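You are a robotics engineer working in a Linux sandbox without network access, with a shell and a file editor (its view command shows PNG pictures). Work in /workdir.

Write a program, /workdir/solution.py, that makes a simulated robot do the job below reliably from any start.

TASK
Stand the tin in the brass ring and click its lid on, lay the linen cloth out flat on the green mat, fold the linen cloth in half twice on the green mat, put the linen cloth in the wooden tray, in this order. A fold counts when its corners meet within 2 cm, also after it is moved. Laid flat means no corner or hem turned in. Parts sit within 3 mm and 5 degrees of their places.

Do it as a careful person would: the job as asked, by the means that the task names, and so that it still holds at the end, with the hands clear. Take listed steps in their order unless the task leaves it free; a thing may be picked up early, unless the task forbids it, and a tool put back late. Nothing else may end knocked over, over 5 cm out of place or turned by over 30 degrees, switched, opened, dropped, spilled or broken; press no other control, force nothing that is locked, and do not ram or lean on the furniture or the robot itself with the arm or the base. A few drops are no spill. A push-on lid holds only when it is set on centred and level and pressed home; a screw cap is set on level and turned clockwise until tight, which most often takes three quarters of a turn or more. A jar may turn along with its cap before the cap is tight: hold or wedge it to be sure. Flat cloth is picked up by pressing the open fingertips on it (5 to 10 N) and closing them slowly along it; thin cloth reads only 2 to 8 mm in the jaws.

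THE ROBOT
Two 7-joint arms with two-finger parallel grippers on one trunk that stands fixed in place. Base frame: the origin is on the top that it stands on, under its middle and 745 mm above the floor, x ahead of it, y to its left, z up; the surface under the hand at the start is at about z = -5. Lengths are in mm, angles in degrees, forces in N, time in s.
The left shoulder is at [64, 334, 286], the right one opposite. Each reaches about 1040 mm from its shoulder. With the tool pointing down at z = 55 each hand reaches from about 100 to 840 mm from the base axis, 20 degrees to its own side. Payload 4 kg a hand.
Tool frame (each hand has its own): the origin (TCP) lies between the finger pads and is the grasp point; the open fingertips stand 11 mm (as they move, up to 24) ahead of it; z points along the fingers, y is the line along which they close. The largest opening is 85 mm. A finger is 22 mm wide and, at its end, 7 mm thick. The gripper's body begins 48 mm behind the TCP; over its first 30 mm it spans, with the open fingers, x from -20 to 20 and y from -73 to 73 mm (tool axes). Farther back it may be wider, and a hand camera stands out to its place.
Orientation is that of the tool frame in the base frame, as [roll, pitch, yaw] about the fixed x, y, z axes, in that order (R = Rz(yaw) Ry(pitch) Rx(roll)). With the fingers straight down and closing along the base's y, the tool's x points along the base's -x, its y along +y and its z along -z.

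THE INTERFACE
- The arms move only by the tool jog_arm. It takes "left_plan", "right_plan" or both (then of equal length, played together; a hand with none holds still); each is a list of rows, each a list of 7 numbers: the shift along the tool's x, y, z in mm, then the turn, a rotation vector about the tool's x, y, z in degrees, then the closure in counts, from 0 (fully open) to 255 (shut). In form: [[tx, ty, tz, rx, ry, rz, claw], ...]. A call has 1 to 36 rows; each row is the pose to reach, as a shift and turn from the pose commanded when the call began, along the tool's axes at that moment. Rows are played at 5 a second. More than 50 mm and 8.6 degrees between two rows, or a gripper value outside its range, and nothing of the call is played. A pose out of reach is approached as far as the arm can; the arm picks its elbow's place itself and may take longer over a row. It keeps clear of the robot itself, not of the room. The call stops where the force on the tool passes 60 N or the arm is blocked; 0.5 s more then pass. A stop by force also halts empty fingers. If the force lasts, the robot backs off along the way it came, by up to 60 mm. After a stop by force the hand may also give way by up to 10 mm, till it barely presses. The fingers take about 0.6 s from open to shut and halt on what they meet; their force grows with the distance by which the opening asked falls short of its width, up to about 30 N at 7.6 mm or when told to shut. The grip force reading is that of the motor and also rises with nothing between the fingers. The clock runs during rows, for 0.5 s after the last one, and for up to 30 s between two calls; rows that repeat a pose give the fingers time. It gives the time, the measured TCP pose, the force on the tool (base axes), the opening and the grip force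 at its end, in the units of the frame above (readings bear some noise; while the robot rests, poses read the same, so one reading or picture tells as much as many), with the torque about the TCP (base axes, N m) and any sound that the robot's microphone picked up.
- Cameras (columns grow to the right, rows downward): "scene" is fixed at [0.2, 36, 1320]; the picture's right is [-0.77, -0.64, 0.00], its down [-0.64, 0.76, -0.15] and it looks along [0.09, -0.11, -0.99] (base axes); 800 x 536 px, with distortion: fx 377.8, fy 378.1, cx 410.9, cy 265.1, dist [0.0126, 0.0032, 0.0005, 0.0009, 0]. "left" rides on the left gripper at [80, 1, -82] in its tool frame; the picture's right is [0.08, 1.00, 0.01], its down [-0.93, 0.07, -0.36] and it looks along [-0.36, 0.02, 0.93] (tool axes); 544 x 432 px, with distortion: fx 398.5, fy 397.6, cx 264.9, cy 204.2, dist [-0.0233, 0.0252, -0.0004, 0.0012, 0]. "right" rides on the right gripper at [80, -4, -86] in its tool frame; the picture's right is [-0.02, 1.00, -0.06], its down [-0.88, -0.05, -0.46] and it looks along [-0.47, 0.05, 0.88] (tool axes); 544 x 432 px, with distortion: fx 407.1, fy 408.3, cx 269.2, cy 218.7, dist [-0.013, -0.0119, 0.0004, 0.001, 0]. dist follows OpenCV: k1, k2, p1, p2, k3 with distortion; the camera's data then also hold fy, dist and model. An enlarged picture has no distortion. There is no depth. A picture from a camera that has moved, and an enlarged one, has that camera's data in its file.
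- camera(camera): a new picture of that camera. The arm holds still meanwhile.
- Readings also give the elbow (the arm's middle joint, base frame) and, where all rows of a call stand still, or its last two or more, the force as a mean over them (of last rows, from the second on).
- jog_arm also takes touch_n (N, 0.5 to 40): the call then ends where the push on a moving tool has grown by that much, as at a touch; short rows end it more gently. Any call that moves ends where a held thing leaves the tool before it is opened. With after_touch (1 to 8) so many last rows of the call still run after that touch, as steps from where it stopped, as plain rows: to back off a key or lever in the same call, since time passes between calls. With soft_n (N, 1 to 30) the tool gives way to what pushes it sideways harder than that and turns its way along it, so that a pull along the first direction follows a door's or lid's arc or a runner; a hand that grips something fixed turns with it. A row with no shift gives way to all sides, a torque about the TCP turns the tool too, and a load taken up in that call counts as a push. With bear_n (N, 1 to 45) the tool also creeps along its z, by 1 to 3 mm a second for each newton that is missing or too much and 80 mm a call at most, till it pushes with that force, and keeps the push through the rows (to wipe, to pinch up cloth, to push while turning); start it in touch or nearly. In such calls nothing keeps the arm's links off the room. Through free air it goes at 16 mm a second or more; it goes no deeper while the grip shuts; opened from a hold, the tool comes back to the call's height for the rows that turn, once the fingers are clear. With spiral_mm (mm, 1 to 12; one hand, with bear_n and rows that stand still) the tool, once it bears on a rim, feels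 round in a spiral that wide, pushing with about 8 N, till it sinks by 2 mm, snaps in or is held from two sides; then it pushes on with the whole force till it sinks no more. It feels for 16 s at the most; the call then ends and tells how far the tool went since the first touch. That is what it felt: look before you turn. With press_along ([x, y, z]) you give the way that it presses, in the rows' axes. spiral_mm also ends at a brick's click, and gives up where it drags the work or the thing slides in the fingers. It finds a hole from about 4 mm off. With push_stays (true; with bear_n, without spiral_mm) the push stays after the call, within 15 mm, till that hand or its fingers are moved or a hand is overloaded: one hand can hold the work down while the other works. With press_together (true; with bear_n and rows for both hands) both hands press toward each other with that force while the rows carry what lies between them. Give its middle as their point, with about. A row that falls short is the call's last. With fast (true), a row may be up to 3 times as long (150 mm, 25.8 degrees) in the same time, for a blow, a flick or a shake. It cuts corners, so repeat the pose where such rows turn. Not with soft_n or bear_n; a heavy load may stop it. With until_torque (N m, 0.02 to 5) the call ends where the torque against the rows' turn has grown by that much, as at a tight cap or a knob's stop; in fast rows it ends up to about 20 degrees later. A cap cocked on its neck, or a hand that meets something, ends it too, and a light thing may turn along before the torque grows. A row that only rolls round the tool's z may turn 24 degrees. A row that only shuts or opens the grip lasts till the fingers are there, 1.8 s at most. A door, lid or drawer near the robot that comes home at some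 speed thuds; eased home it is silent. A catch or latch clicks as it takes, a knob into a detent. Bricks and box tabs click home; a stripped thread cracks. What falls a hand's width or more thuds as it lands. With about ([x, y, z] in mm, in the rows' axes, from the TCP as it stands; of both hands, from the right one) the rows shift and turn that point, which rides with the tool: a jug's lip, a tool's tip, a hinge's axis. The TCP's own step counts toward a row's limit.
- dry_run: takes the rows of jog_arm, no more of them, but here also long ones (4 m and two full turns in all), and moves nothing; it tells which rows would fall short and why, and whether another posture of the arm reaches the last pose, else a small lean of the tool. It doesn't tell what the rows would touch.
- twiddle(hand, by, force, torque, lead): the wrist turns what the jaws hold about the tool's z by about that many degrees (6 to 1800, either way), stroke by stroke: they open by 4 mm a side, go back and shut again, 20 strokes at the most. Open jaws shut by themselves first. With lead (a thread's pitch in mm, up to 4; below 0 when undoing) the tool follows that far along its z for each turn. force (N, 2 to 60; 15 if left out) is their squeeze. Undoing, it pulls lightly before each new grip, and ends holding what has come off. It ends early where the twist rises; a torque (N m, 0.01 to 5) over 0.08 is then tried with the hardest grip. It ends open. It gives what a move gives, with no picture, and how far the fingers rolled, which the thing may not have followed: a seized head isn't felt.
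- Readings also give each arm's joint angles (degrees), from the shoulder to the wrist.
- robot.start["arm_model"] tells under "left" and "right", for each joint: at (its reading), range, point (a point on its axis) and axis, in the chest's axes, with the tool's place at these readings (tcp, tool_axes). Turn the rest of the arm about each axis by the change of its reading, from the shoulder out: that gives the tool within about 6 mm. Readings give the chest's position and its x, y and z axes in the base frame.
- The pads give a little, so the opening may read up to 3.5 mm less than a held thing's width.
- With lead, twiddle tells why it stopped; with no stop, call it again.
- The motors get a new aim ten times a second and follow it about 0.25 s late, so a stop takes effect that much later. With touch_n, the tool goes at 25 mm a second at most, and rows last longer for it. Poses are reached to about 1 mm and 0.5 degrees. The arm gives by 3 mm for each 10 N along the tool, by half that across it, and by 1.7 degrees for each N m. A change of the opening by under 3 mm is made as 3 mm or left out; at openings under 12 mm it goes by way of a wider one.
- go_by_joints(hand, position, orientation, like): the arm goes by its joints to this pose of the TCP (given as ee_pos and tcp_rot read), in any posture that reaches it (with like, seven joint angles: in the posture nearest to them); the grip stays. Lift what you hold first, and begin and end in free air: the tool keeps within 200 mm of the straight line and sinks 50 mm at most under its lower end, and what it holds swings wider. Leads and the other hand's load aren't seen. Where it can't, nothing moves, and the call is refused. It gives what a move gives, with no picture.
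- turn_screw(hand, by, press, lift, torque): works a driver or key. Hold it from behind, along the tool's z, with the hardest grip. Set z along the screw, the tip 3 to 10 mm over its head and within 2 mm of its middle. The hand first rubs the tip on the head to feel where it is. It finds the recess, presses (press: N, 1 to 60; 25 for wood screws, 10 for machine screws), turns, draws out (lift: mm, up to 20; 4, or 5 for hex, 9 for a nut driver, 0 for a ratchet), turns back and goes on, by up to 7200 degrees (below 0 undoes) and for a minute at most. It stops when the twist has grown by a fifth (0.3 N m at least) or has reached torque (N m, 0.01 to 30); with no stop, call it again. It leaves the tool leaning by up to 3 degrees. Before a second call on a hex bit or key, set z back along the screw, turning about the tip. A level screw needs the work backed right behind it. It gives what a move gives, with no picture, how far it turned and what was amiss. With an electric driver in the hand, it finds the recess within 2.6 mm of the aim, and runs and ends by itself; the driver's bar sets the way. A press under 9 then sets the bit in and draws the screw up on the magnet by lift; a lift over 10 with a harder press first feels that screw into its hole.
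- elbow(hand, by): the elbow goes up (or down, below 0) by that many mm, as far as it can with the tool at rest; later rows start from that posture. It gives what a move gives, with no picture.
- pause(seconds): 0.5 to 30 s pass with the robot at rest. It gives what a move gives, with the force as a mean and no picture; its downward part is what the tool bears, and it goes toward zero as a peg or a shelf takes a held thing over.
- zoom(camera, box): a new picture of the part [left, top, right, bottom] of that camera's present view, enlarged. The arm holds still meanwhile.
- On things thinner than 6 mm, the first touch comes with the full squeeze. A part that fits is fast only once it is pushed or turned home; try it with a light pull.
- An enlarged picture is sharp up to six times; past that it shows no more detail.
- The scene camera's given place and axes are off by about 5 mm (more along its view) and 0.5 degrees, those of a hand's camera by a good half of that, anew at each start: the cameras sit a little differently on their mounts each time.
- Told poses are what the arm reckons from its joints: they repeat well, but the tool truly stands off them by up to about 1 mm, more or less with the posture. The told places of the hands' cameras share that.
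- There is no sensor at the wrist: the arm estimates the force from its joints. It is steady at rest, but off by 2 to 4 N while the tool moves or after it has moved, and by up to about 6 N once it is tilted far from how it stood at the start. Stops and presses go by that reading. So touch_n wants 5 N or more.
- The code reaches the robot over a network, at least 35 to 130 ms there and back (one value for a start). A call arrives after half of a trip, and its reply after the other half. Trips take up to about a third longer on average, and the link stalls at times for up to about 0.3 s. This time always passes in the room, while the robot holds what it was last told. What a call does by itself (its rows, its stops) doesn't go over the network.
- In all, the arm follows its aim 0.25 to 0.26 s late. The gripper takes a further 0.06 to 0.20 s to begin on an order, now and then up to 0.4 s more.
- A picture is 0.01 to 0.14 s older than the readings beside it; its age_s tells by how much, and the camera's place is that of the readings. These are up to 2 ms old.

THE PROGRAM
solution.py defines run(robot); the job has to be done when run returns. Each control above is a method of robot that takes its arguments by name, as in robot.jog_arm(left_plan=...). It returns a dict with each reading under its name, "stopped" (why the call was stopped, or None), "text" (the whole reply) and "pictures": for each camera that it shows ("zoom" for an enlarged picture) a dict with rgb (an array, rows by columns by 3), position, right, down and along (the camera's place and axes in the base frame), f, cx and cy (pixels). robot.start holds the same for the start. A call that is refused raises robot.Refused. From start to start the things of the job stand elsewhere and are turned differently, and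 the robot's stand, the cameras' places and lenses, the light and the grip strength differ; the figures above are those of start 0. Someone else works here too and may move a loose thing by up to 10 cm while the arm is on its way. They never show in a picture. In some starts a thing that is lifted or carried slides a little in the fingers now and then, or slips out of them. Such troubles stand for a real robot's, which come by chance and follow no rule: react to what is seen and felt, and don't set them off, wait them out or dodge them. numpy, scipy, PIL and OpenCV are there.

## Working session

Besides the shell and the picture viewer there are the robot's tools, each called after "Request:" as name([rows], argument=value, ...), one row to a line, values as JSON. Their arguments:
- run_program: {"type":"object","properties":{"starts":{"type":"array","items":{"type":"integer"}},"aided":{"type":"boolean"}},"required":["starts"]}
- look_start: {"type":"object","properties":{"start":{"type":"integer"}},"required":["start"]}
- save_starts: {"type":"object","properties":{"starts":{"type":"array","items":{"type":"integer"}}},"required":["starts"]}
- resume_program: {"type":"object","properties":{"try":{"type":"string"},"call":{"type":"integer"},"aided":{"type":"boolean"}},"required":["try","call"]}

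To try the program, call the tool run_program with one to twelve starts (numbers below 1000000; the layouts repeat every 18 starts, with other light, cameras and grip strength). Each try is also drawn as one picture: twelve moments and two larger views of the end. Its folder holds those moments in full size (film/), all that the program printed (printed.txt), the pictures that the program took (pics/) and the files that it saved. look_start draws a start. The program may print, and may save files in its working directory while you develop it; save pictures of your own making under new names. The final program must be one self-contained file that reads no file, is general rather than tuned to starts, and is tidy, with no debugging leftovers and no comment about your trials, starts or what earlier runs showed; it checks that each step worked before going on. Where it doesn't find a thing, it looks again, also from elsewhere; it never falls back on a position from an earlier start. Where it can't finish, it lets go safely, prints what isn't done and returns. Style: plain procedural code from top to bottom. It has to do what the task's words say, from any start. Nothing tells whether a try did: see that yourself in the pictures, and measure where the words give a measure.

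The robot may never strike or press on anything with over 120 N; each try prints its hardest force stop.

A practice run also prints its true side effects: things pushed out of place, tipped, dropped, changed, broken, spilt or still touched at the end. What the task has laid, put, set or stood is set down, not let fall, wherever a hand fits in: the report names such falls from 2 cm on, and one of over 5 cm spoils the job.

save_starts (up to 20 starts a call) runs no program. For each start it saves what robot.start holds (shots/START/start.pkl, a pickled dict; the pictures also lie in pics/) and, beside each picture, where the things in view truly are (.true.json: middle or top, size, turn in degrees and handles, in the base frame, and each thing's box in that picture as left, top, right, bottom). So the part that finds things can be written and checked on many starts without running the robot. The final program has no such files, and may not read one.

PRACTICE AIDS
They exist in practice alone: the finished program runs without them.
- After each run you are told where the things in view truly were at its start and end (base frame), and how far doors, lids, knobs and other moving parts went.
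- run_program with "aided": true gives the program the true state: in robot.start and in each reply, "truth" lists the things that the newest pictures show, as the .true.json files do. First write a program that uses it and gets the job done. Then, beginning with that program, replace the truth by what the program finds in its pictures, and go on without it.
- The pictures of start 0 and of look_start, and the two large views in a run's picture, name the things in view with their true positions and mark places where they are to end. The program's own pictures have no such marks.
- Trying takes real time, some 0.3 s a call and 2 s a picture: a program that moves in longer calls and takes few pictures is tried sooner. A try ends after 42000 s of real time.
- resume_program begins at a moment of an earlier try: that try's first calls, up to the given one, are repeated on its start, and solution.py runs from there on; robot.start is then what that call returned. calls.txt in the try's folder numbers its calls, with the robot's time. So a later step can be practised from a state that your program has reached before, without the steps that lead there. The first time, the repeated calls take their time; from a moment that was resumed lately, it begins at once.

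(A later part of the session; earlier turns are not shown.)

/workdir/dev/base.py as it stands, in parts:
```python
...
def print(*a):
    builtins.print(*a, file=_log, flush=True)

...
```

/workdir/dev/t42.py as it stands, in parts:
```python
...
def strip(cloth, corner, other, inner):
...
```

Request:
run_program(starts=[1000,1001,1002,1003,1004,1005,1006,1007,1008,1009,1010,1011])

```text
start 1000: the program ran to its end; ended at 2828 s after 1077 calls; force stops 0; side effects: none; picture: runs/102_start1000/film.png
truly, at the start (base frame, mm): wooden tray middle [495.0, -425.0, 12.0], turned 128.0 degrees; wax tin middle [474.0, -448.0, 21.0], turned 128.0 degrees; tin lid middle [428.0, -372.0, 12.0], turned 128.0 degrees; linen cloth middle [252.0, -601.0, 22.0], its own corners [[280.0, -612.0, 0.0], [328.0, -510.0, 14.0], [151.0, -623.0, 0.0], [274.0, -681.0, 0.0]], 23% lying open; green mat top [24.0, -88.0, -1.0], turned 123.0 degrees; wooden tray top [471.0, -393.0, 6.0], turned 128.0 degrees; letter i block middle [406.0, -661.0, 11.0], turned 155.0 degrees; star block middle [502.0, -705.0, 11.0], turned 101.0 degrees; wooden reglet middle [387.0, -721.0, 9.0], turned 147.0 degrees; spring quoin middle [308.0, -780.0, 17.0], turned 109.0 degrees; metal furniture bar middle [406.0, -821.0, 9.0], turned 116.0 degrees; letter b block middle [507.0, -820.0, 12.0], turned 145.0 degrees
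truly, at the end (base frame, mm): wooden tray middle [498.0, -427.0, 12.0], turned 128.0 degrees; wax tin middle [550.0, -528.0, 21.0], turned 127.0 degrees; tin lid middle [550.0, -528.0, 33.0], turned 128.0 degrees; linen cloth middle [492.0, -395.0, 8.0], its own corners [[491.0, -284.0, 13.0], [493.0, -290.0, 12.0], [495.0, -286.0, 6.0], [505.0, -286.0, 6.0]], 25% lying open; green mat top [24.0, -88.0, -1.0], turned 123.0 degrees; wooden tray top [473.0, -396.0, 6.0], turned 128.0 degrees; letter i block middle [406.0, -661.0, 11.0], turned 155.0 degrees; star block middle [502.0, -705.0, 11.0], turned 101.0 degrees; wooden reglet middle [387.0, -721.0, 9.0], turned 147.0 degrees; letter b block middle [507.0, -820.0, 12.0], turned 145.0 degrees; metal furniture bar middle [406.0, -821.0, 9.0], turned 116.0 degrees; spring quoin middle [308.0, -780.0, 17.0], turned 109.0 degrees

start 1001: the program ran to its end; ended at 2857 s after 1142 calls; force stops 0; side effects: none; picture: runs/102_start1001/film.png
truly, at the start (base frame, mm): wooden tray middle [605.0, -405.0, 3.0], turned 131.0 degrees; wax tin middle [586.0, -428.0, 12.0], turned 131.0 degrees; tin lid middle [538.0, -357.0, 3.0], turned 131.0 degrees; linen cloth middle [376.0, -547.0, 8.0], its own corners [[408.0, -547.0, -9.0], [447.0, -437.0, 0.0], [305.0, -570.0, -3.0], [379.0, -665.0, -9.0]], 31% lying open; green mat top [97.0, -93.0, -9.0], turned 128.0 degrees; wooden tray top [580.0, -376.0, -3.0], turned 131.0 degrees; letter i block middle [541.0, -580.0, 2.0], turned 148.0 degrees; wooden reglet middle [525.0, -688.0, 0.0], turned 121.0 degrees; star block middle [640.0, -689.0, 3.0], turned 164.0 degrees
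truly, at the end (base frame, mm): wooden tray middle [612.0, -398.0, 3.0], turned 130.0 degrees; wax tin middle [666.0, -494.0, 12.0], turned 132.0 degrees; tin lid middle [666.0, -494.0, 23.0], turned 130.0 degrees; linen cloth middle [589.0, -360.0, 2.0], its own corners [[602.0, -258.0, 8.0], [602.0, -254.0, 11.0], [603.0, -248.0, -1.0], [604.0, -252.0, -2.0]], 25% lying open; green mat top [97.0, -93.0, -9.0], turned 128.0 degrees; wooden tray top [588.0, -368.0, -3.0], turned 130.0 degrees; letter i block middle [541.0, -580.0, 2.0], turned 148.0 degrees; wooden reglet middle [525.0, -688.0, 0.0], turned 121.0 degrees; star block middle [640.0, -689.0, 3.0], turned 164.0 degrees; metal furniture bar middle [530.0, -787.0, 1.0], turned 120.0 degrees; letter b block middle [651.0, -768.0, 3.0], turned 152.0 degrees; spring quoin middle [431.0, -842.0, 7.0], turned 146.0 degrees

start 1002: the simulator could not run this start; take another

start 1003: the simulator could not run this start; take another

start 1004: the program ran to its end; ended at 1447 s after 573 calls; force stops 0; side effects: none; picture: runs/102_start1004/film.png
truly, at the start (base frame, mm): wooden tray middle [628.0, -475.0, 7.0], turned 128.0 degrees; wax tin middle [609.0, -502.0, 17.0], turned 128.0 degrees; tin lid middle [561.0, -424.0, 7.0], turned 128.0 degrees; linen cloth middle [424.0, -641.0, 14.0], its own corners [[449.0, -617.0, -5.0], [435.0, -523.0, 13.0], [332.0, -717.0, -5.0], [484.0, -691.0, -5.0]], 27% lying open; wooden tray top [603.0, -443.0, 1.0], turned 128.0 degrees; letter i block middle [538.0, -673.0, 5.0], turned 84.0 degrees; wooden reglet middle [556.0, -779.0, 4.0], turned 129.0 degrees; star block middle [679.0, -723.0, 7.0], turned 141.0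 degrees
truly, at the end (base frame, mm): wooden tray middle [628.0, -480.0, 7.0], turned 127.0 degrees; wax tin middle [680.0, -584.0, 17.0], turned 129.0 degrees; tin lid middle [680.0, -584.0, 30.0], turned 127.0 degrees; linen cloth middle [610.0, -438.0, 3.0], its own corners [[626.0, -330.0, 1.0], [632.0, -331.0, 2.0], [623.0, -330.0, 3.0], [630.0, -340.0, 11.0]], 26% lying open; wooden tray top [603.0, -447.0, 1.0], turned 127.0 degrees; letter i block middle [538.0, -673.0, 5.0], turned 84.0 degrees; wooden reglet middle [556.0, -779.0, 4.0], turned 129.0 degrees; star block middle [679.0, -723.0, 7.0], turned 141.0 degrees; spring quoin middle [439.0, -847.0, 11.0], turned -180.0 degrees; metal furniture bar middle [533.0, -862.0, 5.0], turned 114.0 degrees

start 1005: the program ran to its end; ended at 952 s after 379 calls; force stops 0; side effects: none; picture: runs/102_start1005/film.png
truly, at the start (base frame, mm): wooden tray middle [689.0, -278.0, 6.0], turned 140.0 degrees; wax tin middle [674.0, -304.0, 15.0], turned 140.0 degrees; tin lid middle [615.0, -241.0, 6.0], turned 140.0 degrees; linen cloth middle [447.0, -466.0, 15.0], its own corners [[473.0, -452.0, -5.0], [467.0, -355.0, -5.0], [338.0, -500.0, -5.0], [482.0, -579.0, -5.0]], 28% lying open; green mat top [127.0, -68.0, -6.0], turned 138.0 degrees; wooden tray top [660.0, -253.0, 0.0], turned 140.0 degrees; wooden reglet middle [663.0, -578.0, 5.0], turned 124.0 degrees; spring quoin middle [591.0, -729.0, 10.0], turned 157.0 degrees; letter i block middle [668.0, -491.0, 6.0], turned 109.0 degrees; metal furniture bar middle [677.0, -705.0, 4.0], turned 110.0 degrees; star block middle [744.0, -535.0, 5.0], turned 113.0 degrees; letter b block middle [824.0, -578.0, 5.0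], turned 149.0 degrees
truly, at the end (base frame, mm): wooden tray middle [690.0, -278.0, 6.0], turned 140.0 degrees; wax tin middle [760.0, -363.0, 15.0], turned 139.0 degrees; tin lid middle [760.0, -363.0, 27.0], turned 138.0 degrees; linen cloth middle [665.0, -240.0, 3.0], its own corners [[656.0, -127.0, 1.0], [660.0, -127.0, 4.0], [655.0, -127.0, 5.0], [665.0, -132.0, 13.0]], 27% lying open; green mat top [127.0, -68.0, -6.0], turned 138.0 degrees; wooden tray top [660.0, -253.0, 0.0], turned 140.0 degrees; letter i block middle [668.0, -491.0, 6.0], turned 109.0 degrees; wooden reglet middle [663.0, -578.0, 5.0], turned 124.0 degrees; star block middle [744.0, -535.0, 5.0], turned 113.0 degrees; spring quoin middle [591.0, -729.0, 10.0], turned 157.0 degrees; metal furniture bar middle [677.0, -705.0, 4.0], turned 110.0 degrees; letter b block middle [824.0, -578.0, 5.0], turned 149.0 degrees

start 1006: the program ran to its end; ended at 1773 s after 677 calls; force stops 0; side effects: none; picture: runs/102_start1006/film.png
truly, at the start (base frame, mm): wooden tray middle [658.0, -556.0, 3.0], turned 125.0 degrees; wax tin middle [636.0, -577.0, 12.0], turned 125.0 degrees; tin lid middle [595.0, -501.0, 3.0], turned 125.0 degrees; linen cloth middle [443.0, -681.0, 11.0], its own corners [[457.0, -765.0, -7.0], [475.0, -554.0, -9.0], [439.0, -618.0, -9.0], [463.0, -734.0, -9.0]], 25% lying open; green mat top [127.0, -156.0, -9.0], turned 125.0 degrees; wooden tray top [636.0, -524.0, -3.0], turned 125.0 degrees; letter i block middle [528.0, -686.0, 2.0], turned 136.0 degrees; star block middle [592.0, -784.0, 3.0], turned 109.0 degrees; wooden reglet middle [553.0, -828.0, 0.0], turned 112.0 degrees; spring quoin middle [408.0, -848.0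, 8.0], turned 72.0 degrees; metal furniture bar middle [493.0, -852.0, 1.0], turned 120.0 degrees
truly, at the end (base frame, mm): wooden tray middle [658.0, -556.0, 3.0], turned 125.0 degrees; wax tin middle [703.0, -657.0, 12.0], turned 125.0 degrees; tin lid middle [703.0, -657.0, 24.0], turned 124.0 degrees; linen cloth middle [640.0, -519.0, -1.0], its own corners [[653.0, -407.0, 0.0], [658.0, -406.0, 0.0], [656.0, -410.0, -1.0], [655.0, -412.0, 1.0]], 27% lying open; green mat top [127.0, -156.0, -9.0], turned 125.0 degrees; wooden tray top [636.0, -524.0, -3.0], turned 125.0 degrees; letter i block middle [528.0, -686.0, 2.0], turned 136.0 degrees; star block middle [592.0, -784.0, 3.0], turned 109.0 degrees; wooden reglet middle [553.0, -828.0, 0.0], turned 112.0 degrees; metal furniture bar middle [493.0, -852.0, 1.0], turned 120.0 degrees; spring quoin middle [408.0, -848.0, 8.0], turned 72.0 degrees; letter b block middle [661.0, -817.0, 2.0], turned 145.0 degrees

start 1007: the program ran to its end; ended at 1324 s after 532 calls; force stops 0; side effects: none; picture: runs/102_start1007/film.png
truly, at the start (base frame, mm): wooden tray middle [558.0, -339.0, 8.0], turned 97.0 degrees; wax tin middle [530.0, -347.0, 16.0], turned 97.0 degrees; tin lid middle [529.0, -266.0, 8.0], turned 97.0 degrees; linen cloth middle [250.0, -366.0, 13.0], its own corners [[288.0, -373.0, -3.0], [365.0, -292.0, 9.0], [125.0, -330.0, -3.0], [171.0, -448.0, -3.0]], 29% lying open; green mat top [240.0, 153.0, -4.0], turned 102.0 degrees; wooden tray top [553.0, -303.0, 2.0], turned 97.0 degrees; star block middle [501.0, -634.0, 8.0], turned 142.0 degrees; letter i block middle [409.0, -547.0, 8.0], turned 110.0 degrees; wooden reglet middle [385.0, -665.0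, 6.0], turned 86.0 degrees; letter b block middle [437.0, -705.0, 7.0], turned 108.0 degrees; metal furniture bar middle [311.0, -607.0, 6.0], turned 95.0 degrees; type chase middle [454.0, -876.0, 7.0], turned 91.0 degrees
truly, at the end (base frame, mm): wooden tray middle [558.0, -339.0, 8.0], turned 97.0 degrees; wax tin middle [552.0, -444.0, 16.0], turned 97.0 degrees; tin lid middle [552.0, -444.0, 27.0], turned 97.0 degrees; linen cloth middle [557.0, -297.0, 6.0], its own corners [[622.0, -206.0, 2.0], [631.0, -220.0, 8.0], [620.0, -205.0, 4.0], [620.0, -207.0, 3.0]], 26% lying open; green mat top [240.0, 153.0, -4.0], turned 102.0 degrees; wooden tray top [553.0, -303.0, 2.0], turned 97.0 degrees; wooden reglet middle [385.0, -665.0, 6.0], turned 86.0 degrees; letter b block middle [437.0, -705.0, 7.0], turned 108.0 degrees; metal furniture bar middle [311.0, -607.0, 6.0], turned 95.0 degrees; spring quoin middle [230.0, -630.0, 12.0], turned 75.0 degrees; letter i block middle [409.0, -547.0, 8.0], turned 110.0 degrees; star block middle [501.0, -634.0, 8.0], turned 142.0 degrees; type chase middle [454.0, -876.0, 7.0], turned 91.0 degrees; bookplate leaflet middle [182.0, -940.0, 135.0], turned 87.0 degrees

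start 1008: the program ran to its end; ended at 875 s after 361 calls; force stops 0; side effects: none; picture: runs/102_start1008/film.png
truly, at the start (base frame, mm): wooden tray middle [666.0, -292.0, 7.0], turned 144.0 degrees; wax tin middle [653.0, -318.0, 16.0], turned 144.0 degrees; tin lid middle [590.0, -261.0, 7.0], turned 144.0 degrees; linen cloth middle [444.0, -433.0, 14.0], its own corners [[457.0, -403.0, -5.0], [445.0, -303.0, 8.0], [365.0, -499.0, -5.0], [478.0, -511.0, -5.0]], 28% lying open; green mat top [101.0, -75.0, -5.0], turned 139.0 degrees; wooden tray top [635.0, -269.0, 1.0], turned 144.0 degrees; letter i block middle [655.0, -537.0, 6.0], turned 164.0 degrees; wooden reglet middle [666.0, -614.0, 6.0], turned 139.0 degrees; spring quoin middle [606.0, -728.0, 12.0], turned 87.0 degrees; metal furniture bar middle [660.0, -664.0, 6.0], turned 141.0 degrees; star block middle [728.0, -530.0, 6.0], turned 172.0 degrees
truly, at the end (base frame, mm): wooden tray middle [667.0, -291.0, 7.0], turned 144.0 degrees; wax tin middle [741.0, -369.0, 16.0], turned 144.0 degrees; tin lid middle [741.0, -369.0, 27.0], turned 144.0 degrees; linen cloth middle [650.0, -264.0, 7.0], its own corners [[633.0, -157.0, 1.0], [621.0, -152.0, 5.0], [622.0, -155.0, 11.0], [634.0, -159.0, 11.0]], 26% lying open; green mat top [101.0, -75.0, -5.0], turned 139.0 degrees; wooden tray top [636.0, -268.0, 1.0], turned 144.0 degrees; letter i block middle [655.0, -537.0, 6.0], turned 164.0 degrees; wooden reglet middle [666.0, -614.0, 6.0], turned 139.0 degrees; star block middle [728.0, -530.0, 6.0], turned 172.0 degrees; metal furniture bar middle [660.0, -664.0, 6.0], turned 141.0 degrees; spring quoin middle [606.0, -728.0, 12.0], turned 87.0 degrees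; letter b block middle [808.0, -588.0, 6.0], turned 155.0 degrees

start 1009: the program ran to its end; ended at 1273 s after 540 calls; force stops 0; side effects: none; picture: runs/102_start1009/film.png
truly, at the start (base frame, mm): wooden tray middle [588.0, -295.0, 5.0], turned 134.0 degrees; wax tin middle [569.0, -322.0, 15.0], turned 134.0 degrees; tin lid middle [515.0, -250.0, 5.0], turned 134.0 degrees; linen cloth middle [436.0, -510.0, 15.0], its own corners [[452.0, -484.0, -7.0], [451.0, -386.0, -3.0], [346.0, -565.0, -7.0], [467.0, -601.0, 3.0]], 27% lying open; wooden tray top [559.0, -265.0, -1.0], turned 134.0 degrees; spring quoin middle [434.0, -676.0, 10.0], turned 157.0 degrees; metal furniture bar middle [499.0, -657.0, 3.0], turned 127.0 degrees; letter i block middle [555.0, -537.0, 4.0], turned 110.0 degrees; wooden reglet middle [590.0, -638.0, 3.0], turned 151.0 degrees; star block middle [653.0, -540.0, 3.0], turned 112.0 degrees
truly, at the end (base frame, mm): wooden tray middle [588.0, -295.0, 5.0], turned 134.0 degrees; wax tin middle [652.0, -392.0, 15.0], turned 133.0 degrees; tin lid middle [652.0, -392.0, 27.0], turned 133.0 degrees; linen cloth middle [560.0, -257.0, 3.0], its own corners [[572.0, -145.0, -1.0], [571.0, -144.0, 5.0], [563.0, -150.0, 4.0], [568.0, -157.0, 17.0]], 26% lying open; wooden tray top [560.0, -265.0, -1.0], turned 134.0 degrees; letter i block middle [555.0, -537.0, 4.0], turned 110.0 degrees; metal furniture bar middle [499.0, -657.0, 3.0], turned 127.0 degrees; star block middle [653.0, -540.0, 3.0], turned 112.0 degrees; wooden reglet middle [590.0, -638.0, 3.0], turned 151.0 degrees; spring quoin middle [434.0, -676.0, 10.0], turned 157.0 degrees; type chase middle [703.0, -791.0, 5.0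], turned 146.0 degrees

start 1010: the program ran to its end; ended at 874 s after 335 calls; force stops 0; side effects: none; picture: runs/102_start1010/film.png
truly, at the start (base frame, mm): wooden tray middle [629.0, -328.0, 6.0], turned 125.0 degrees; wax tin middle [607.0, -351.0, 16.0], turned 125.0 degrees; tin lid middle [564.0, -272.0, 6.0], turned 125.0 degrees; linen cloth middle [490.0, -532.0, 14.0], its own corners [[518.0, -520.0, -6.0], [517.0, -413.0, 9.0], [377.0, -574.0, -6.0], [512.0, -599.0, -6.0]], 25% lying open; green mat top [139.0, -99.0, -7.0], turned 132.0 degrees; wooden tray top [605.0, -294.0, 0.0], turned 125.0 degrees; letter i block middle [626.0, -632.0, 4.0], turned 113.0 degrees
truly, at the end (base frame, mm): wooden tray middle [629.0, -328.0, 6.0], turned 125.0 degrees; wax tin middle [678.0, -433.0, 16.0], turned 125.0 degrees; tin lid middle [678.0, -433.0, 28.0], turned 125.0 degrees; linen cloth middle [614.0, -284.0, 3.0], its own corners [[630.0, -179.0, 5.0], [635.0, -174.0, 0.0], [638.0, -177.0, 1.0], [632.0, -174.0, 1.0]], 25% lying open; green mat top [139.0, -99.0, -7.0], turned 132.0 degrees; wooden tray top [606.0, -294.0, 0.0], turned 125.0 degrees; letter i block middle [626.0, -632.0, 4.0], turned 113.0 degrees; metal furniture bar middle [547.0, -702.0, 4.0], turned 148.0 degrees; star block middle [716.0, -613.0, 5.0], turned 105.0 degrees; wooden reglet middle [659.0, -722.0, 3.0], turned 111.0 degrees; spring quoin middle [534.0, -799.0, 11.0], turned 86.0 degrees

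start 1011: the program ran to its end; ended at 674 s after 263 calls; force stops 0; side effects: none; picture: runs/102_start1011/film.png
truly, at the start (base frame, mm): wooden tray middle [683.0, -161.0, 8.0], turned 149.0 degrees; wax tin middle [672.0, -189.0, 17.0], turned 149.0 degrees; tin lid middle [604.0, -136.0, 8.0], turned 149.0 degrees; linen cloth middle [493.0, -361.0, 17.0], its own corners [[508.0, -340.0, -4.0], [500.0, -236.0, 10.0], [395.0, -400.0, -4.0], [558.0, -458.0, -4.0]], 27% lying open; green mat top [123.0, -26.0, -4.0], turned 145.0 degrees; wooden tray top [650.0, -141.0, 2.0], turned 149.0 degrees; wooden reglet middle [724.0, -490.0, 5.0], turned 164.0 degrees; spring quoin middle [674.0, -645.0, 13.0], turned 141.0 degrees; letter i block middle [726.0, -385.0, 7.0], turned 137.0 degrees; metal furniture bar middle [745.0, -566.0, 6.0], turned 147.0 degrees; star block middle [781.0, -446.0, 7.0], turned 145.0 degrees; letter b block middle [867.0, -473.0, 7.0], turned 119.0 degrees
truly, at the end (base frame, mm): wooden tray middle [684.0, -159.0, 8.0], turned 149.0 degrees; wax tin middle [767.0, -232.0, 17.0], turned 149.0 degrees; tin lid middle [767.0, -232.0, 29.0], turned 159.0 degrees; linen cloth middle [657.0, -130.0, 4.0], its own corners [[637.0, -24.0, 4.0], [629.0, -18.0, 3.0], [629.0, -23.0, 2.0], [634.0, -27.0, 7.0]], 26% lying open; green mat top [123.0, -26.0, -4.0], turned 145.0 degrees; wooden tray top [651.0, -139.0, 2.0], turned 149.0 degrees; letter i block middle [726.0, -385.0, 7.0], turned 137.0 degrees; wooden reglet middle [724.0, -490.0, 5.0], turned 164.0 degrees; star block middle [781.0, -446.0, 7.0], turned 145.0 degrees; metal furniture bar middle [745.0, -566.0, 6.0], turned 147.0 degrees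; spring quoin middle [674.0, -645.0, 13.0], turned 141.0 degrees; letter b block middle [867.0, -473.0, 7.0], turned 119.0 degrees
```

```bash
cd /workdir; cat > dev/g.py <<'EOF'
import numpy as np,sys
for l in sys.stdin:
    if not l.strip(): continue
    s,c=l.split(None,1); P=np.array(eval(c)); D=P[:,None]-P
    print(s,'3D %.1f'%np.linalg.norm(D,axis=-1).max(),'2D %.1f'%np.linalg.norm(D[...,:2],axis=-1).max())
EOF
python3 dev/g.py <<'EOF'
1000 [[491.0, -284.0, 13.0], [493.0, -290.0, 12.0], [495.0, -286.0, 6.0], [505.0, -286.0, 6.0]]
1001 [[602.0, -258.0, 8.0], [602.0, -254.0, 11.0], [603.0, -248.0, -1.0], [604.0, -252.0, -2.0]]
1004 [[626.0, -330.0, 1.0], [632.0, -331.0, 2.0], [623.0, -330.0, 3.0], [630.0, -340.0, 11.0]]
1005 [[656.0, -127.0, 1.0], [660.0, -127.0, 4.0], [655.0, -127.0, 5.0], [665.0, -132.0, 13.0]]
1006 [[653.0, -407.0, 0.0], [658.0, -406.0, 0.0], [656.0, -410.0, -1.0], [655.0, -412.0, 1.0]]
1007 [[622.0, -206.0, 2.0], [631.0, -220.0, 8.0], [620.0, -205.0, 4.0], [620.0, -207.0, 3.0]]
1008 [[633.0, -157.0, 1.0], [621.0, -152.0, 5.0], [622.0, -155.0, 11.0], [634.0, -159.0, 11.0]]
1009 [[572.0, -145.0, -1.0], [571.0, -144.0, 5.0], [563.0, -150.0, 4.0], [568.0, -157.0, 17.0]]
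1010 [[630.0, -179.0, 5.0], [635.0, -174.0, 0.0], [638.0, -177.0, 1.0], [632.0, -174.0, 1.0]]
1011 [[637.0, -24.0, 4.0], [629.0, -18.0, 3.0], [629.0, -23.0, 2.0], [634.0, -27.0, 7.0]]
EOF
ls runs | grep ^102; cat runs/102_*/printed.txt; ls runs/102_start1002 runs/102_start1003 2>&1 | head; ls runs/102_start1009/pics | tail -20; tail -40 runs/102_start1009/calls.txt | cut -c1-160; cat runs/102_start1009/pics/$(ls runs/102_start1009/pics | grep json | tail -1)
```

```text
1000 3D 15.8 2D 14.1
1001 3D 13.5 2D 10.0
1004 3D 14.7 2D 12.2
1005 3D 15.8 2D 11.2
1006 3D 6.8 2D 6.7
1007 3D 19.0 2D 18.6
1008 3D 15.9 2D 14.8
1009 3D 22.0 2D 13.3
1010 3D 9.2 2D 8.2
1011 3D 11.0 2D 10.3
102_start1000
102_start1001
102_start1002
102_start1003
102_start1004
102_start1005
102_start1006
102_start1007
102_start1008
102_start1009
102_start1010
102_start1011
runs/102_start1002:
pics
printed.txt
solution.py

runs/102_start1003:
pics
printed.txt
solution.py
507_right.json
507_right.png
522_right.json
522_right.png
524_right.json
524_right.png
543_right.json
543_right.png
557_right.json
557_right.png
560_right.json
560_right.png
570_right.json
570_right.png
572_right.json
572_right.png
589_right.json
589_right.png
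591_right.json
591_right.png
501 1158.5 s jog_arm
502 1164.2 s go_by_joints
503 1165.4 s jog_arm
504 1170.0 s go_by_joints
505 1171.3 s jog_arm
506 1171.4 s camera
507 1175.7 s go_by_joints
508 1175.7 s camera
509 1178.4 s go_by_joints
510 1182.8 s go_by_joints
511 1184.4 s jog_arm
512 1186.2 s jog_arm
513 1194.0 s jog_arm
514 1195.1 s jog_arm
515 1197.0 s jog_arm
516 1199.2 s go_by_joints
517 1203.8 s go_by_joints
518 1203.9 s camera
519 1208.5 s go_by_joints
520 1208.5 s camera
521 1217.1 s go_by_joints
522 1218.2 s jog_arm
523 1221.3 s go_by_joints
524 1222.2 s jog_arm
525 1228.2 s jog_arm
526 1233.2 s jog_arm
527 1237.6 s jog_arm
528 1242.3 s jog_arm
529 1247.9 s jog_arm
530 1249.8 s jog_arm
531 1251.5 s jog_arm
532 1254.4 s go_by_joints
533 1255.8 s jog_arm
534 1262.4 s go_by_joints
535 1263.7 s jog_arm
536 1263.8 s camera
537 1268.1 s go_by_joints
538 1268.2 s camera
539 1269.1 s jog_arm
540 1273.4 s go_by_joints
{"position": [559.0, -321.0, 183.2], "right": [0.6916, -0.5797, -0.4308], "down": [-0.7212, -0.5864, -0.3688], "along": [-0.0389, 0.5658, -0.8236], "f": 401.7, "cx": 267.5, "cy": 229.0, "fy": 399.9, "dist": [-0.0208, 0.0037, -0.0011, 0.0017, 0], "model": "radial", "age_s": 0.029}
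```

```bash
cd /workdir; ls; ls runs 2>/dev/null | tail -20; ls -d */ | head -50
```

```text
__pycache__
dev
out
pics
runs
shots
solution.py
src
src_026
src_045
src_048
src_052
src_053
src_055
src_058
src_063
src_078
src_079
src_087
src_090
src_100
src_101
src_102
start0
101_start238
101_start239
101_start242
101_start243
101_start244
101_start246
101_start249
101_start250
102_start1000
102_start1001
102_start1002
102_start1003
102_start1004
102_start1005
102_start1006
102_start1007
102_start1008
102_start1009
102_start1010
102_start1011
__pycache__/
dev/
out/
pics/
runs/
shots/
src/
src_026/
src_045/
src_048/
src_052/
src_053/
src_055/
src_058/
src_063/
src_078/
src_079/
src_087/
src_090/
src_100/
src_101/
src_102/
start0/
```

```bash
cd /workdir; for d in runs/102_start*; do echo $d $(ls $d | tr '\n' ' ') pics=$(ls $d/pics | grep -c png) calls=$(wc -l < $d/calls.txt 2>/dev/null); done; ls src; wc -l src/*.py; df -h /workdir | tail -1
```

```text
runs/102_start1000 calls.txt film film.png pics printed.txt solution.py pics=108 calls=1077
runs/102_start1001 calls.txt film film.png pics printed.txt solution.py pics=103 calls=1142
runs/102_start1002 pics printed.txt solution.py pics=216 calls=
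runs/102_start1003 pics printed.txt solution.py pics=295 calls=
runs/102_start1004 calls.txt film film.png pics printed.txt solution.py pics=54 calls=573
runs/102_start1005 calls.txt film film.png pics printed.txt solution.py pics=48 calls=379
runs/102_start1006 calls.txt film film.png pics printed.txt solution.py pics=67 calls=677
runs/102_start1007 calls.txt film film.png pics printed.txt solution.py pics=59 calls=532
runs/102_start1008 calls.txt film film.png pics printed.txt solution.py pics=49 calls=361
runs/102_start1009 calls.txt film film.png pics printed.txt solution.py pics=70 calls=540
runs/102_start1010 calls.txt film film.png pics printed.txt solution.py pics=43 calls=335
runs/102_start1011 calls.txt film film.png pics printed.txt solution.py pics=42 calls=263
a_core.py
b_vision.py
c_tin.py
d_clothsee.py
e_cloth.py
f_fold.py
y_run.py
z_dev.py
  287 src/a_core.py
  267 src/b_vision.py
  269 src/c_tin.py
  209 src/d_clothsee.py
  502 src/e_cloth.py
  322 src/f_fold.py
   55 src/y_run.py
   83 src/z_dev.py
 1994 total
/dev/vda        252G   16G   67G  19% /bash: runs/102_start1002/calls.txt: No such file or directory
bash: runs/102_start1003/calls.txt: No such file or directory
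```

```bash
cd /workdir; cat dev/mont.py; cat dev/g.py; cat dev/sum.sh; cat dev/final.py; cat dev/guard.py
```

```text
import cv2, numpy as np, sys
def montage(ims, cols, path, labels=None):
    h=max(i.shape[0] for i in ims); w=max(i.shape[1] for i in ims)
    rows=(len(ims)+cols-1)//cols
    M=np.zeros((rows*h,cols*w,3),np.uint8)
    for k,i in enumerate(ims):
        if i.ndim==2: i=cv2.cvtColor(i,cv2.COLOR_GRAY2BGR)
        r,c=divmod(k,cols)
        M[r*h:r*h+i.shape[0],c*w:c*w+i.shape[1]]=i
        if labels: cv2.putText(M,str(labels[k]),(c*w+4,r*h+18),0,0.6,(0,0,255),2)
    cv2.imwrite(path,M)
import numpy as np,sys
for l in sys.stdin:
    if not l.strip(): continue
    s,c=l.split(None,1); P=np.array(eval(c)); D=P[:,None]-P
    print(s,'3D %.1f'%np.linalg.norm(D,axis=-1).max(),'2D %.1f'%np.linalg.norm(D[...,:2],axis=-1).max())
for d in $(ls -d /workdir/runs/$1* | sort -t t -k4 -n); do echo -n "$(basename $d | sed 's/.*start//'): "; awk '/^CLOTH/{if(!f)printf "%d ",$2*100+.5} /^span/{printf "(%d%s) ",$2,$3} /^MISHAP/{f=0;printf "[M:%s %s %s] ",$3,$4,$NF} /^pull back/{printf "PB "} /^smooth/{printf "s"} /^square/{printf "q"} /^pull in/{printf "PI "} /^fetch/{printf "F "} /^shake/{printf "SH "} /^FOLD/{f=1;printf "%s ",$1} /^NOTE/{$1="";printf "{%s } ",$0} /^TRAY/{printf "TRAY "} /out of reach/{printf "OOR "} /refused/{printf "REF "} /^seated/{printf "spiral "} /^moved/{printf "moved "} /left the tool/{printf "SLIP "} /^take /{printf "%s ",$2} /Error|GiveUp:|Mishap:/{printf "<<%s>> ",substr($0,length($0)-30)} /^END r/{printf "t=%d rt=%s",$4,$6}' $d/log.txt | sed 's/\.0\b//g; s/{ unreachable }/!/g; s/heights /h/g; s/excess //g; s/, / /g; s/wavy /w/g; s/blunt /b/g; s/gap /G/g; s/{ edge [0-9]* }//; s/{ /{/g; s/ }/}/g'; echo; done
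# builds the final file from src without the development lines
import ast, glob, re, sys
text=''.join(open(f).read() for f in sorted(glob.glob('/workdir/src/*.py')) if 'z_dev' not in f)
lines=text.split('\n'); drop=set()
for node in ast.walk(ast.parse(text)):
    dev=isinstance(node,ast.Expr) and isinstance(node.value,ast.Call) and isinstance(node.value.func,ast.Name) and re.match(r'log(_|$)',node.value.func.id)
    dev=dev or isinstance(node,ast.Assign) and isinstance(node.targets[0],ast.Name) and node.targets[0].id.startswith('log_')
    if dev:
        assert lines[node.lineno-1].strip().startswith('log') or lines[node.lineno-1].endswith('# dev'), lines[node.lineno-1]
        drop|=set(range(node.lineno-1,node.end_lineno))
out='\n'.join(l for k,l in enumerate(lines) if k not in drop and not l.endswith('# dev')).rstrip()+'\n'
out=out.replace('except Mishap as mishap:','except Mishap:')
ast.parse(out); assert not re.search(r'(?<!np\.)\blog(_\w+)?\(',out) and 'truth' not in out
open(sys.argv[1] if len(sys.argv)>1 else '/workdir/solution.py','w').write(out); print(out.count('\n'),'lines, longest',max(map(len,out.split('\n'))))
_run = run
def run(robot):
    import traceback
    try: _run(robot)
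    except Exception: log('CRASH', traceback.format_exc()[-900:])
    log_hand('END')
```

```bash
cd /workdir; for s in 1002 1003 1000; do ls -l --time-style=full-iso runs/102_start$s/pics/*.png | awk '{print $7,$9}' | sed 's/\.[0-9]* .*\// /' | sort -k2 -n | awk 'NR<=2{print} {l[NR]=$0} END{for(i=NR-3;i<=NR;i++)print l[i]}'; ls -l --time-style=full-iso runs/102_start$s/; cat runs/102_start$s/printed.txt; echo; done; ls runs/102_start1002/pics | grep png | sort -n | tr '\n' ' '; echo; ls runs/102_start1003/pics | grep png | sort -n | tr '\n' ' '
```

```text
00:00:00 000_left.png
00:00:00 000_right.png
00:00:00 3046_right.png
00:00:00 3060_right.png
00:00:00 3062_right.png
00:00:00 3079_right.png
total 108
drwxr-xr-x 2 agent agent 20480 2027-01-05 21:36:27.146982344 +0000 pics
-rw-r--r-- 1 agent agent     0 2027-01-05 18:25:44.485315239 +0000 printed.txt
-rw-r--r-- 1 agent agent 86684 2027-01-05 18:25:44.200444655 +0000 solution.py

00:00:00 000_left.png
00:00:00 000_right.png
00:00:00 3063_right.png
00:00:00 3065_right.png
00:00:00 3079_right.png
00:00:00 3081_right.png
total 116
drwxr-xr-x 2 agent agent 24576 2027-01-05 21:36:13.549048728 +0000 pics
-rw-r--r-- 1 agent agent     0 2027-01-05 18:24:56.759682643 +0000 printed.txt
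-rw-r--r-- 1 agent agent 86684 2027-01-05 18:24:56.452359463 +0000 solution.py

00:00:00 000_left.png
00:00:00 000_right.png
00:00:00 1123_right.png
00:00:00 1125_right.png
00:00:00 1141_right.png
00:00:00 1143_right.png
total 1780
-rw-r--r-- 1 agent agent   23338 1970-01-01 00:00:00.000000000 +0000 calls.txt
drwxr-xr-x 2 agent agent    4096 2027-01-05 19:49:27.869857038 +0000 film
-rw-r--r-- 1 agent agent 1688828 1970-01-01 00:00:00.000000000 +0000 film.png
drwxr-xr-x 2 agent agent   12288 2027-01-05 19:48:32.320460439 +0000 pics
-rw-r--r-- 1 agent agent       0 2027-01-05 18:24:56.944432605 +0000 printed.txt
-rw-r--r-- 1 agent agent   86684 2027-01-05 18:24:56.617522832 +0000 solution.py

000_left.png 000_right.png 000_scene.png 002_scene.png 015_right.png 017_right.png 020_right.png 023_right.png 026_right.png 028_right.png 031_right.png 033_right.png 036_right.png 038_right.png 041_right.png 043_right.png 045_right.png 049_right.png 065_right.png 067_right.png 069_right.png 073_right.png 088_right.png 090_right.png 092_right.png 096_right.png 112_right.png 115_right.png 125_right.png 138_right.png 140_right.png 142_right.png 157_right.png 181_right.png 206_right.png 233_right.png 258_right.png 273_right.png 288_right.png 303_right.png 318_right.png 332_right.png 347_right.png 362_right.png 377_right.png 391_right.png 417_right.png 431_right.png 448_right.png 463_right.png 478_right.png 492_right.png 511_right.png 513_right.png 522_right.png 539_right.png 585_right.png 606_right.png 628_right.png 648_right.png 663_right.png 677_right.png 692_right.png 706_right.png 720_right.png 735_right.png 757_right.png 772_right.png 786_right.png 805_right.png 819_right.png 821_right.png 842_right.png 860_right.png 887_right.png 905_right.png 933_right.png 954_right.png 969_right.png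 983_right.png 997_right.png 1011_right.png 1026_right.png 1049_right.png 1070_right.png 1084_right.png 1098_right.png 1112_right.png 1127_right.png 1141_right.png 1159_right.png 1175_right.png 1177_right.png 1196_right.png 1224_right.png 1248_right.png 1262_right.png 1276_right.png 1290_right.png 1305_right.png 1319_right.png 1333_right.png 1347_right.png 1361_right.png 1393_right.png 1402_right.png 1404_right.png 1406_right.png 1419_right.png 1448_right.png 1470_right.png 1491_right.png 1505_right.png 1519_right.png 1534_right.png 1548_right.png 1568_right.png 1582_right.png 1597_right.png 1611_right.png 1632_right.png 1646_right.png 1660_right.png 1674_right.png 1689_right.png 1703_right.png 1717_right.png 1737_right.png 1751_right.png 1766_right.png 1780_right.png 1794_right.png 1816_right.png 1830_right.png 1844_right.png 1859_right.png 1879_right.png 1893_right.png 1907_right.png 1921_right.png 1935_right.png 1950_right.png 1964_right.png 1982_right.png 1997_right.png 1999_right.png 2021_right.png 2042_right.png 2056_right.png 2070_right.png 2084_right.png 2098_right.png 2112_right.png 2126_right.png 2146_right.png 2159_right.png 2193_right.png 2213_right.png 2234_right.png 2258_right.png 2283_right.png 2297_right.png 2311_right.png 2325_right.png 2339_right.png 2362_right.png 2364_right.png 2378_right.png 2393_right.png 2407_right.png 2421_right.png 2435_right.png 2456_right.png 2470_right.png 2484_right.png 2498_right.png 2513_right.png 2527_right.png 2541_right.png 2564_right.png 2578_right.png 2592_right.png 2606_right.png 2620_right.png 2634_right.png 2649_right.png 2669_right.png 2683_right.png 2697_right.png 2711_right.png 2725_right.png 2748_right.png 2762_right.png 2776_right.png 2791_right.png 2805_right.png 2819_right.png 2833_right.png 2847_right.png 2861_right.png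 2879_right.png 2893_right.png 2895_right.png 2911_right.png 2931_right.png 2947_right.png 2968_right.png 2988_right.png 3002_right.png 3016_right.png 3030_right.png 3044_right.png 3046_right.png 3060_right.png 3062_right.png 3079_right.png 
000_left.png 000_right.png 000_scene.png 002_scene.png 015_right.png 017_right.png 020_right.png 023_right.png 025_right.png 028_right.png 031_right.png 033_right.png 036_right.png 038_right.png 040_right.png 043_right.png 045_right.png 049_right.png 064_right.png 066_right.png 068_right.png 072_right.png 087_right.png 089_right.png 101_right.png 114_right.png 117_right.png 132_right.png 166_right.png 169_right.png 171_right.png 173_right.png 188_right.png 213_right.png 249_right.png 251_right.png 281_right.png 305_right.png 320_right.png 323_right.png 338_right.png 340_right.png 355_right.png 357_right.png 371_right.png 374_right.png 388_right.png 390_right.png 405_right.png 407_right.png 422_right.png 424_right.png 439_right.png 441_right.png 464_right.png 466_right.png 481_right.png 483_right.png 497_right.png 499_right.png 521_right.png 523_right.png 538_right.png 540_right.png 555_right.png 569_right.png 571_right.png 586_right.png 588_right.png 608_right.png 631_right.png 655_right.png 657_right.png 678_right.png 680_right.png 700_right.png 724_right.png 726_right.png 740_right.png 763_right.png 765_right.png 790_right.png 792_right.png 813_right.png 829_right.png 853_right.png 882_right.png 896_right.png 922_right.png 945_right.png 968_right.png 982_right.png 984_right.png 998_right.png 1000_right.png 1015_right.png 1017_right.png 1031_right.png 1045_right.png 1059_right.png 1061_right.png 1076_right.png 1078_right.png 1092_right.png 1115_right.png 1118_right.png 1132_right.png 1134_right.png 1148_right.png 1150_right.png 1164_right.png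 1166_right.png 1181_right.png 1195_right.png 1197_right.png 1217_right.png 1231_right.png 1233_right.png 1248_right.png 1262_right.png 1276_right.png 1278_right.png 1300_right.png 1302_right.png 1322_right.png 1336_right.png 1338_right.png 1352_right.png 1354_right.png 1369_right.png 1371_right.png 1389_right.png 1403_right.png 1405_right.png 1407_right.png 1424_right.png 1442_right.png 1464_right.png 1466_right.png 1482_right.png 1484_right.png 1508_right.png 1510_right.png 1530_right.png 1544_right.png 1546_right.png 1571_right.png 1591_right.png 1605_right.png 1625_right.png 1640_right.png 1642_right.png 1662_right.png 1676_right.png 1698_right.png 1700_right.png 1722_right.png 1736_right.png 1738_right.png 1761_right.png 1763_right.png 1784_right.png 1805_right.png 1819_right.png 1821_right.png 1835_right.png 1837_right.png 1851_right.png 1853_right.png 1867_right.png 1869_right.png 1889_right.png 1904_right.png 1906_right.png 1920_right.png 1922_right.png 1936_right.png 1938_right.png 1952_right.png 1954_right.png 1968_right.png 1970_right.png 1984_right.png 1986_right.png 2001_right.png 2003_right.png 2021_right.png 2035_right.png 2037_right.png 2039_right.png 2058_right.png 2078_right.png 2080_right.png 2103_right.png 2117_right.png 2119_right.png 2133_right.png 2135_right.png 2149_right.png 2151_right.png 2165_right.png 2167_right.png 2181_right.png 2183_right.png 2197_right.png 2199_right.png 2214_right.png 2216_right.png 2230_right.png 2232_right.png 2246_right.png 2248_right.png 2271_right.png 2273_right.png 2287_right.png 2289_right.png 2308_right.png 2310_right.png 2325_right.png 2339_right.png 2341_right.png 2355_right.png 2357_right.png 2377_right.png 2391_right.png 2393_right.png 2407_right.png 2409_right.png 2423_right.png 2425_right.png 2439_right.png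 2441_right.png 2462_right.png 2464_right.png 2478_right.png 2480_right.png 2494_right.png 2496_right.png 2510_right.png 2512_right.png 2526_right.png 2528_right.png 2542_right.png 2544_right.png 2567_right.png 2569_right.png 2584_right.png 2586_right.png 2600_right.png 2602_right.png 2616_right.png 2618_right.png 2632_right.png 2634_right.png 2648_right.png 2650_right.png 2668_right.png 2682_right.png 2684_right.png 2703_right.png 2735_right.png 2737_right.png 2758_right.png 2760_right.png 2783_right.png 2785_right.png 2819_right.png 2843_right.png 2858_right.png 2860_right.png 2874_right.png 2876_right.png 2890_right.png 2892_right.png 2906_right.png 2908_right.png 2922_right.png 2924_right.png 2944_right.png 2958_right.png 2960_right.png 2974_right.png 2976_right.png 2990_right.png 2992_right.png 3013_right.png 3015_right.png 3029_right.png 3031_right.png 3045_right.png 3047_right.png 3063_right.png 3065_right.png 3079_right.png 3081_right.png 
```

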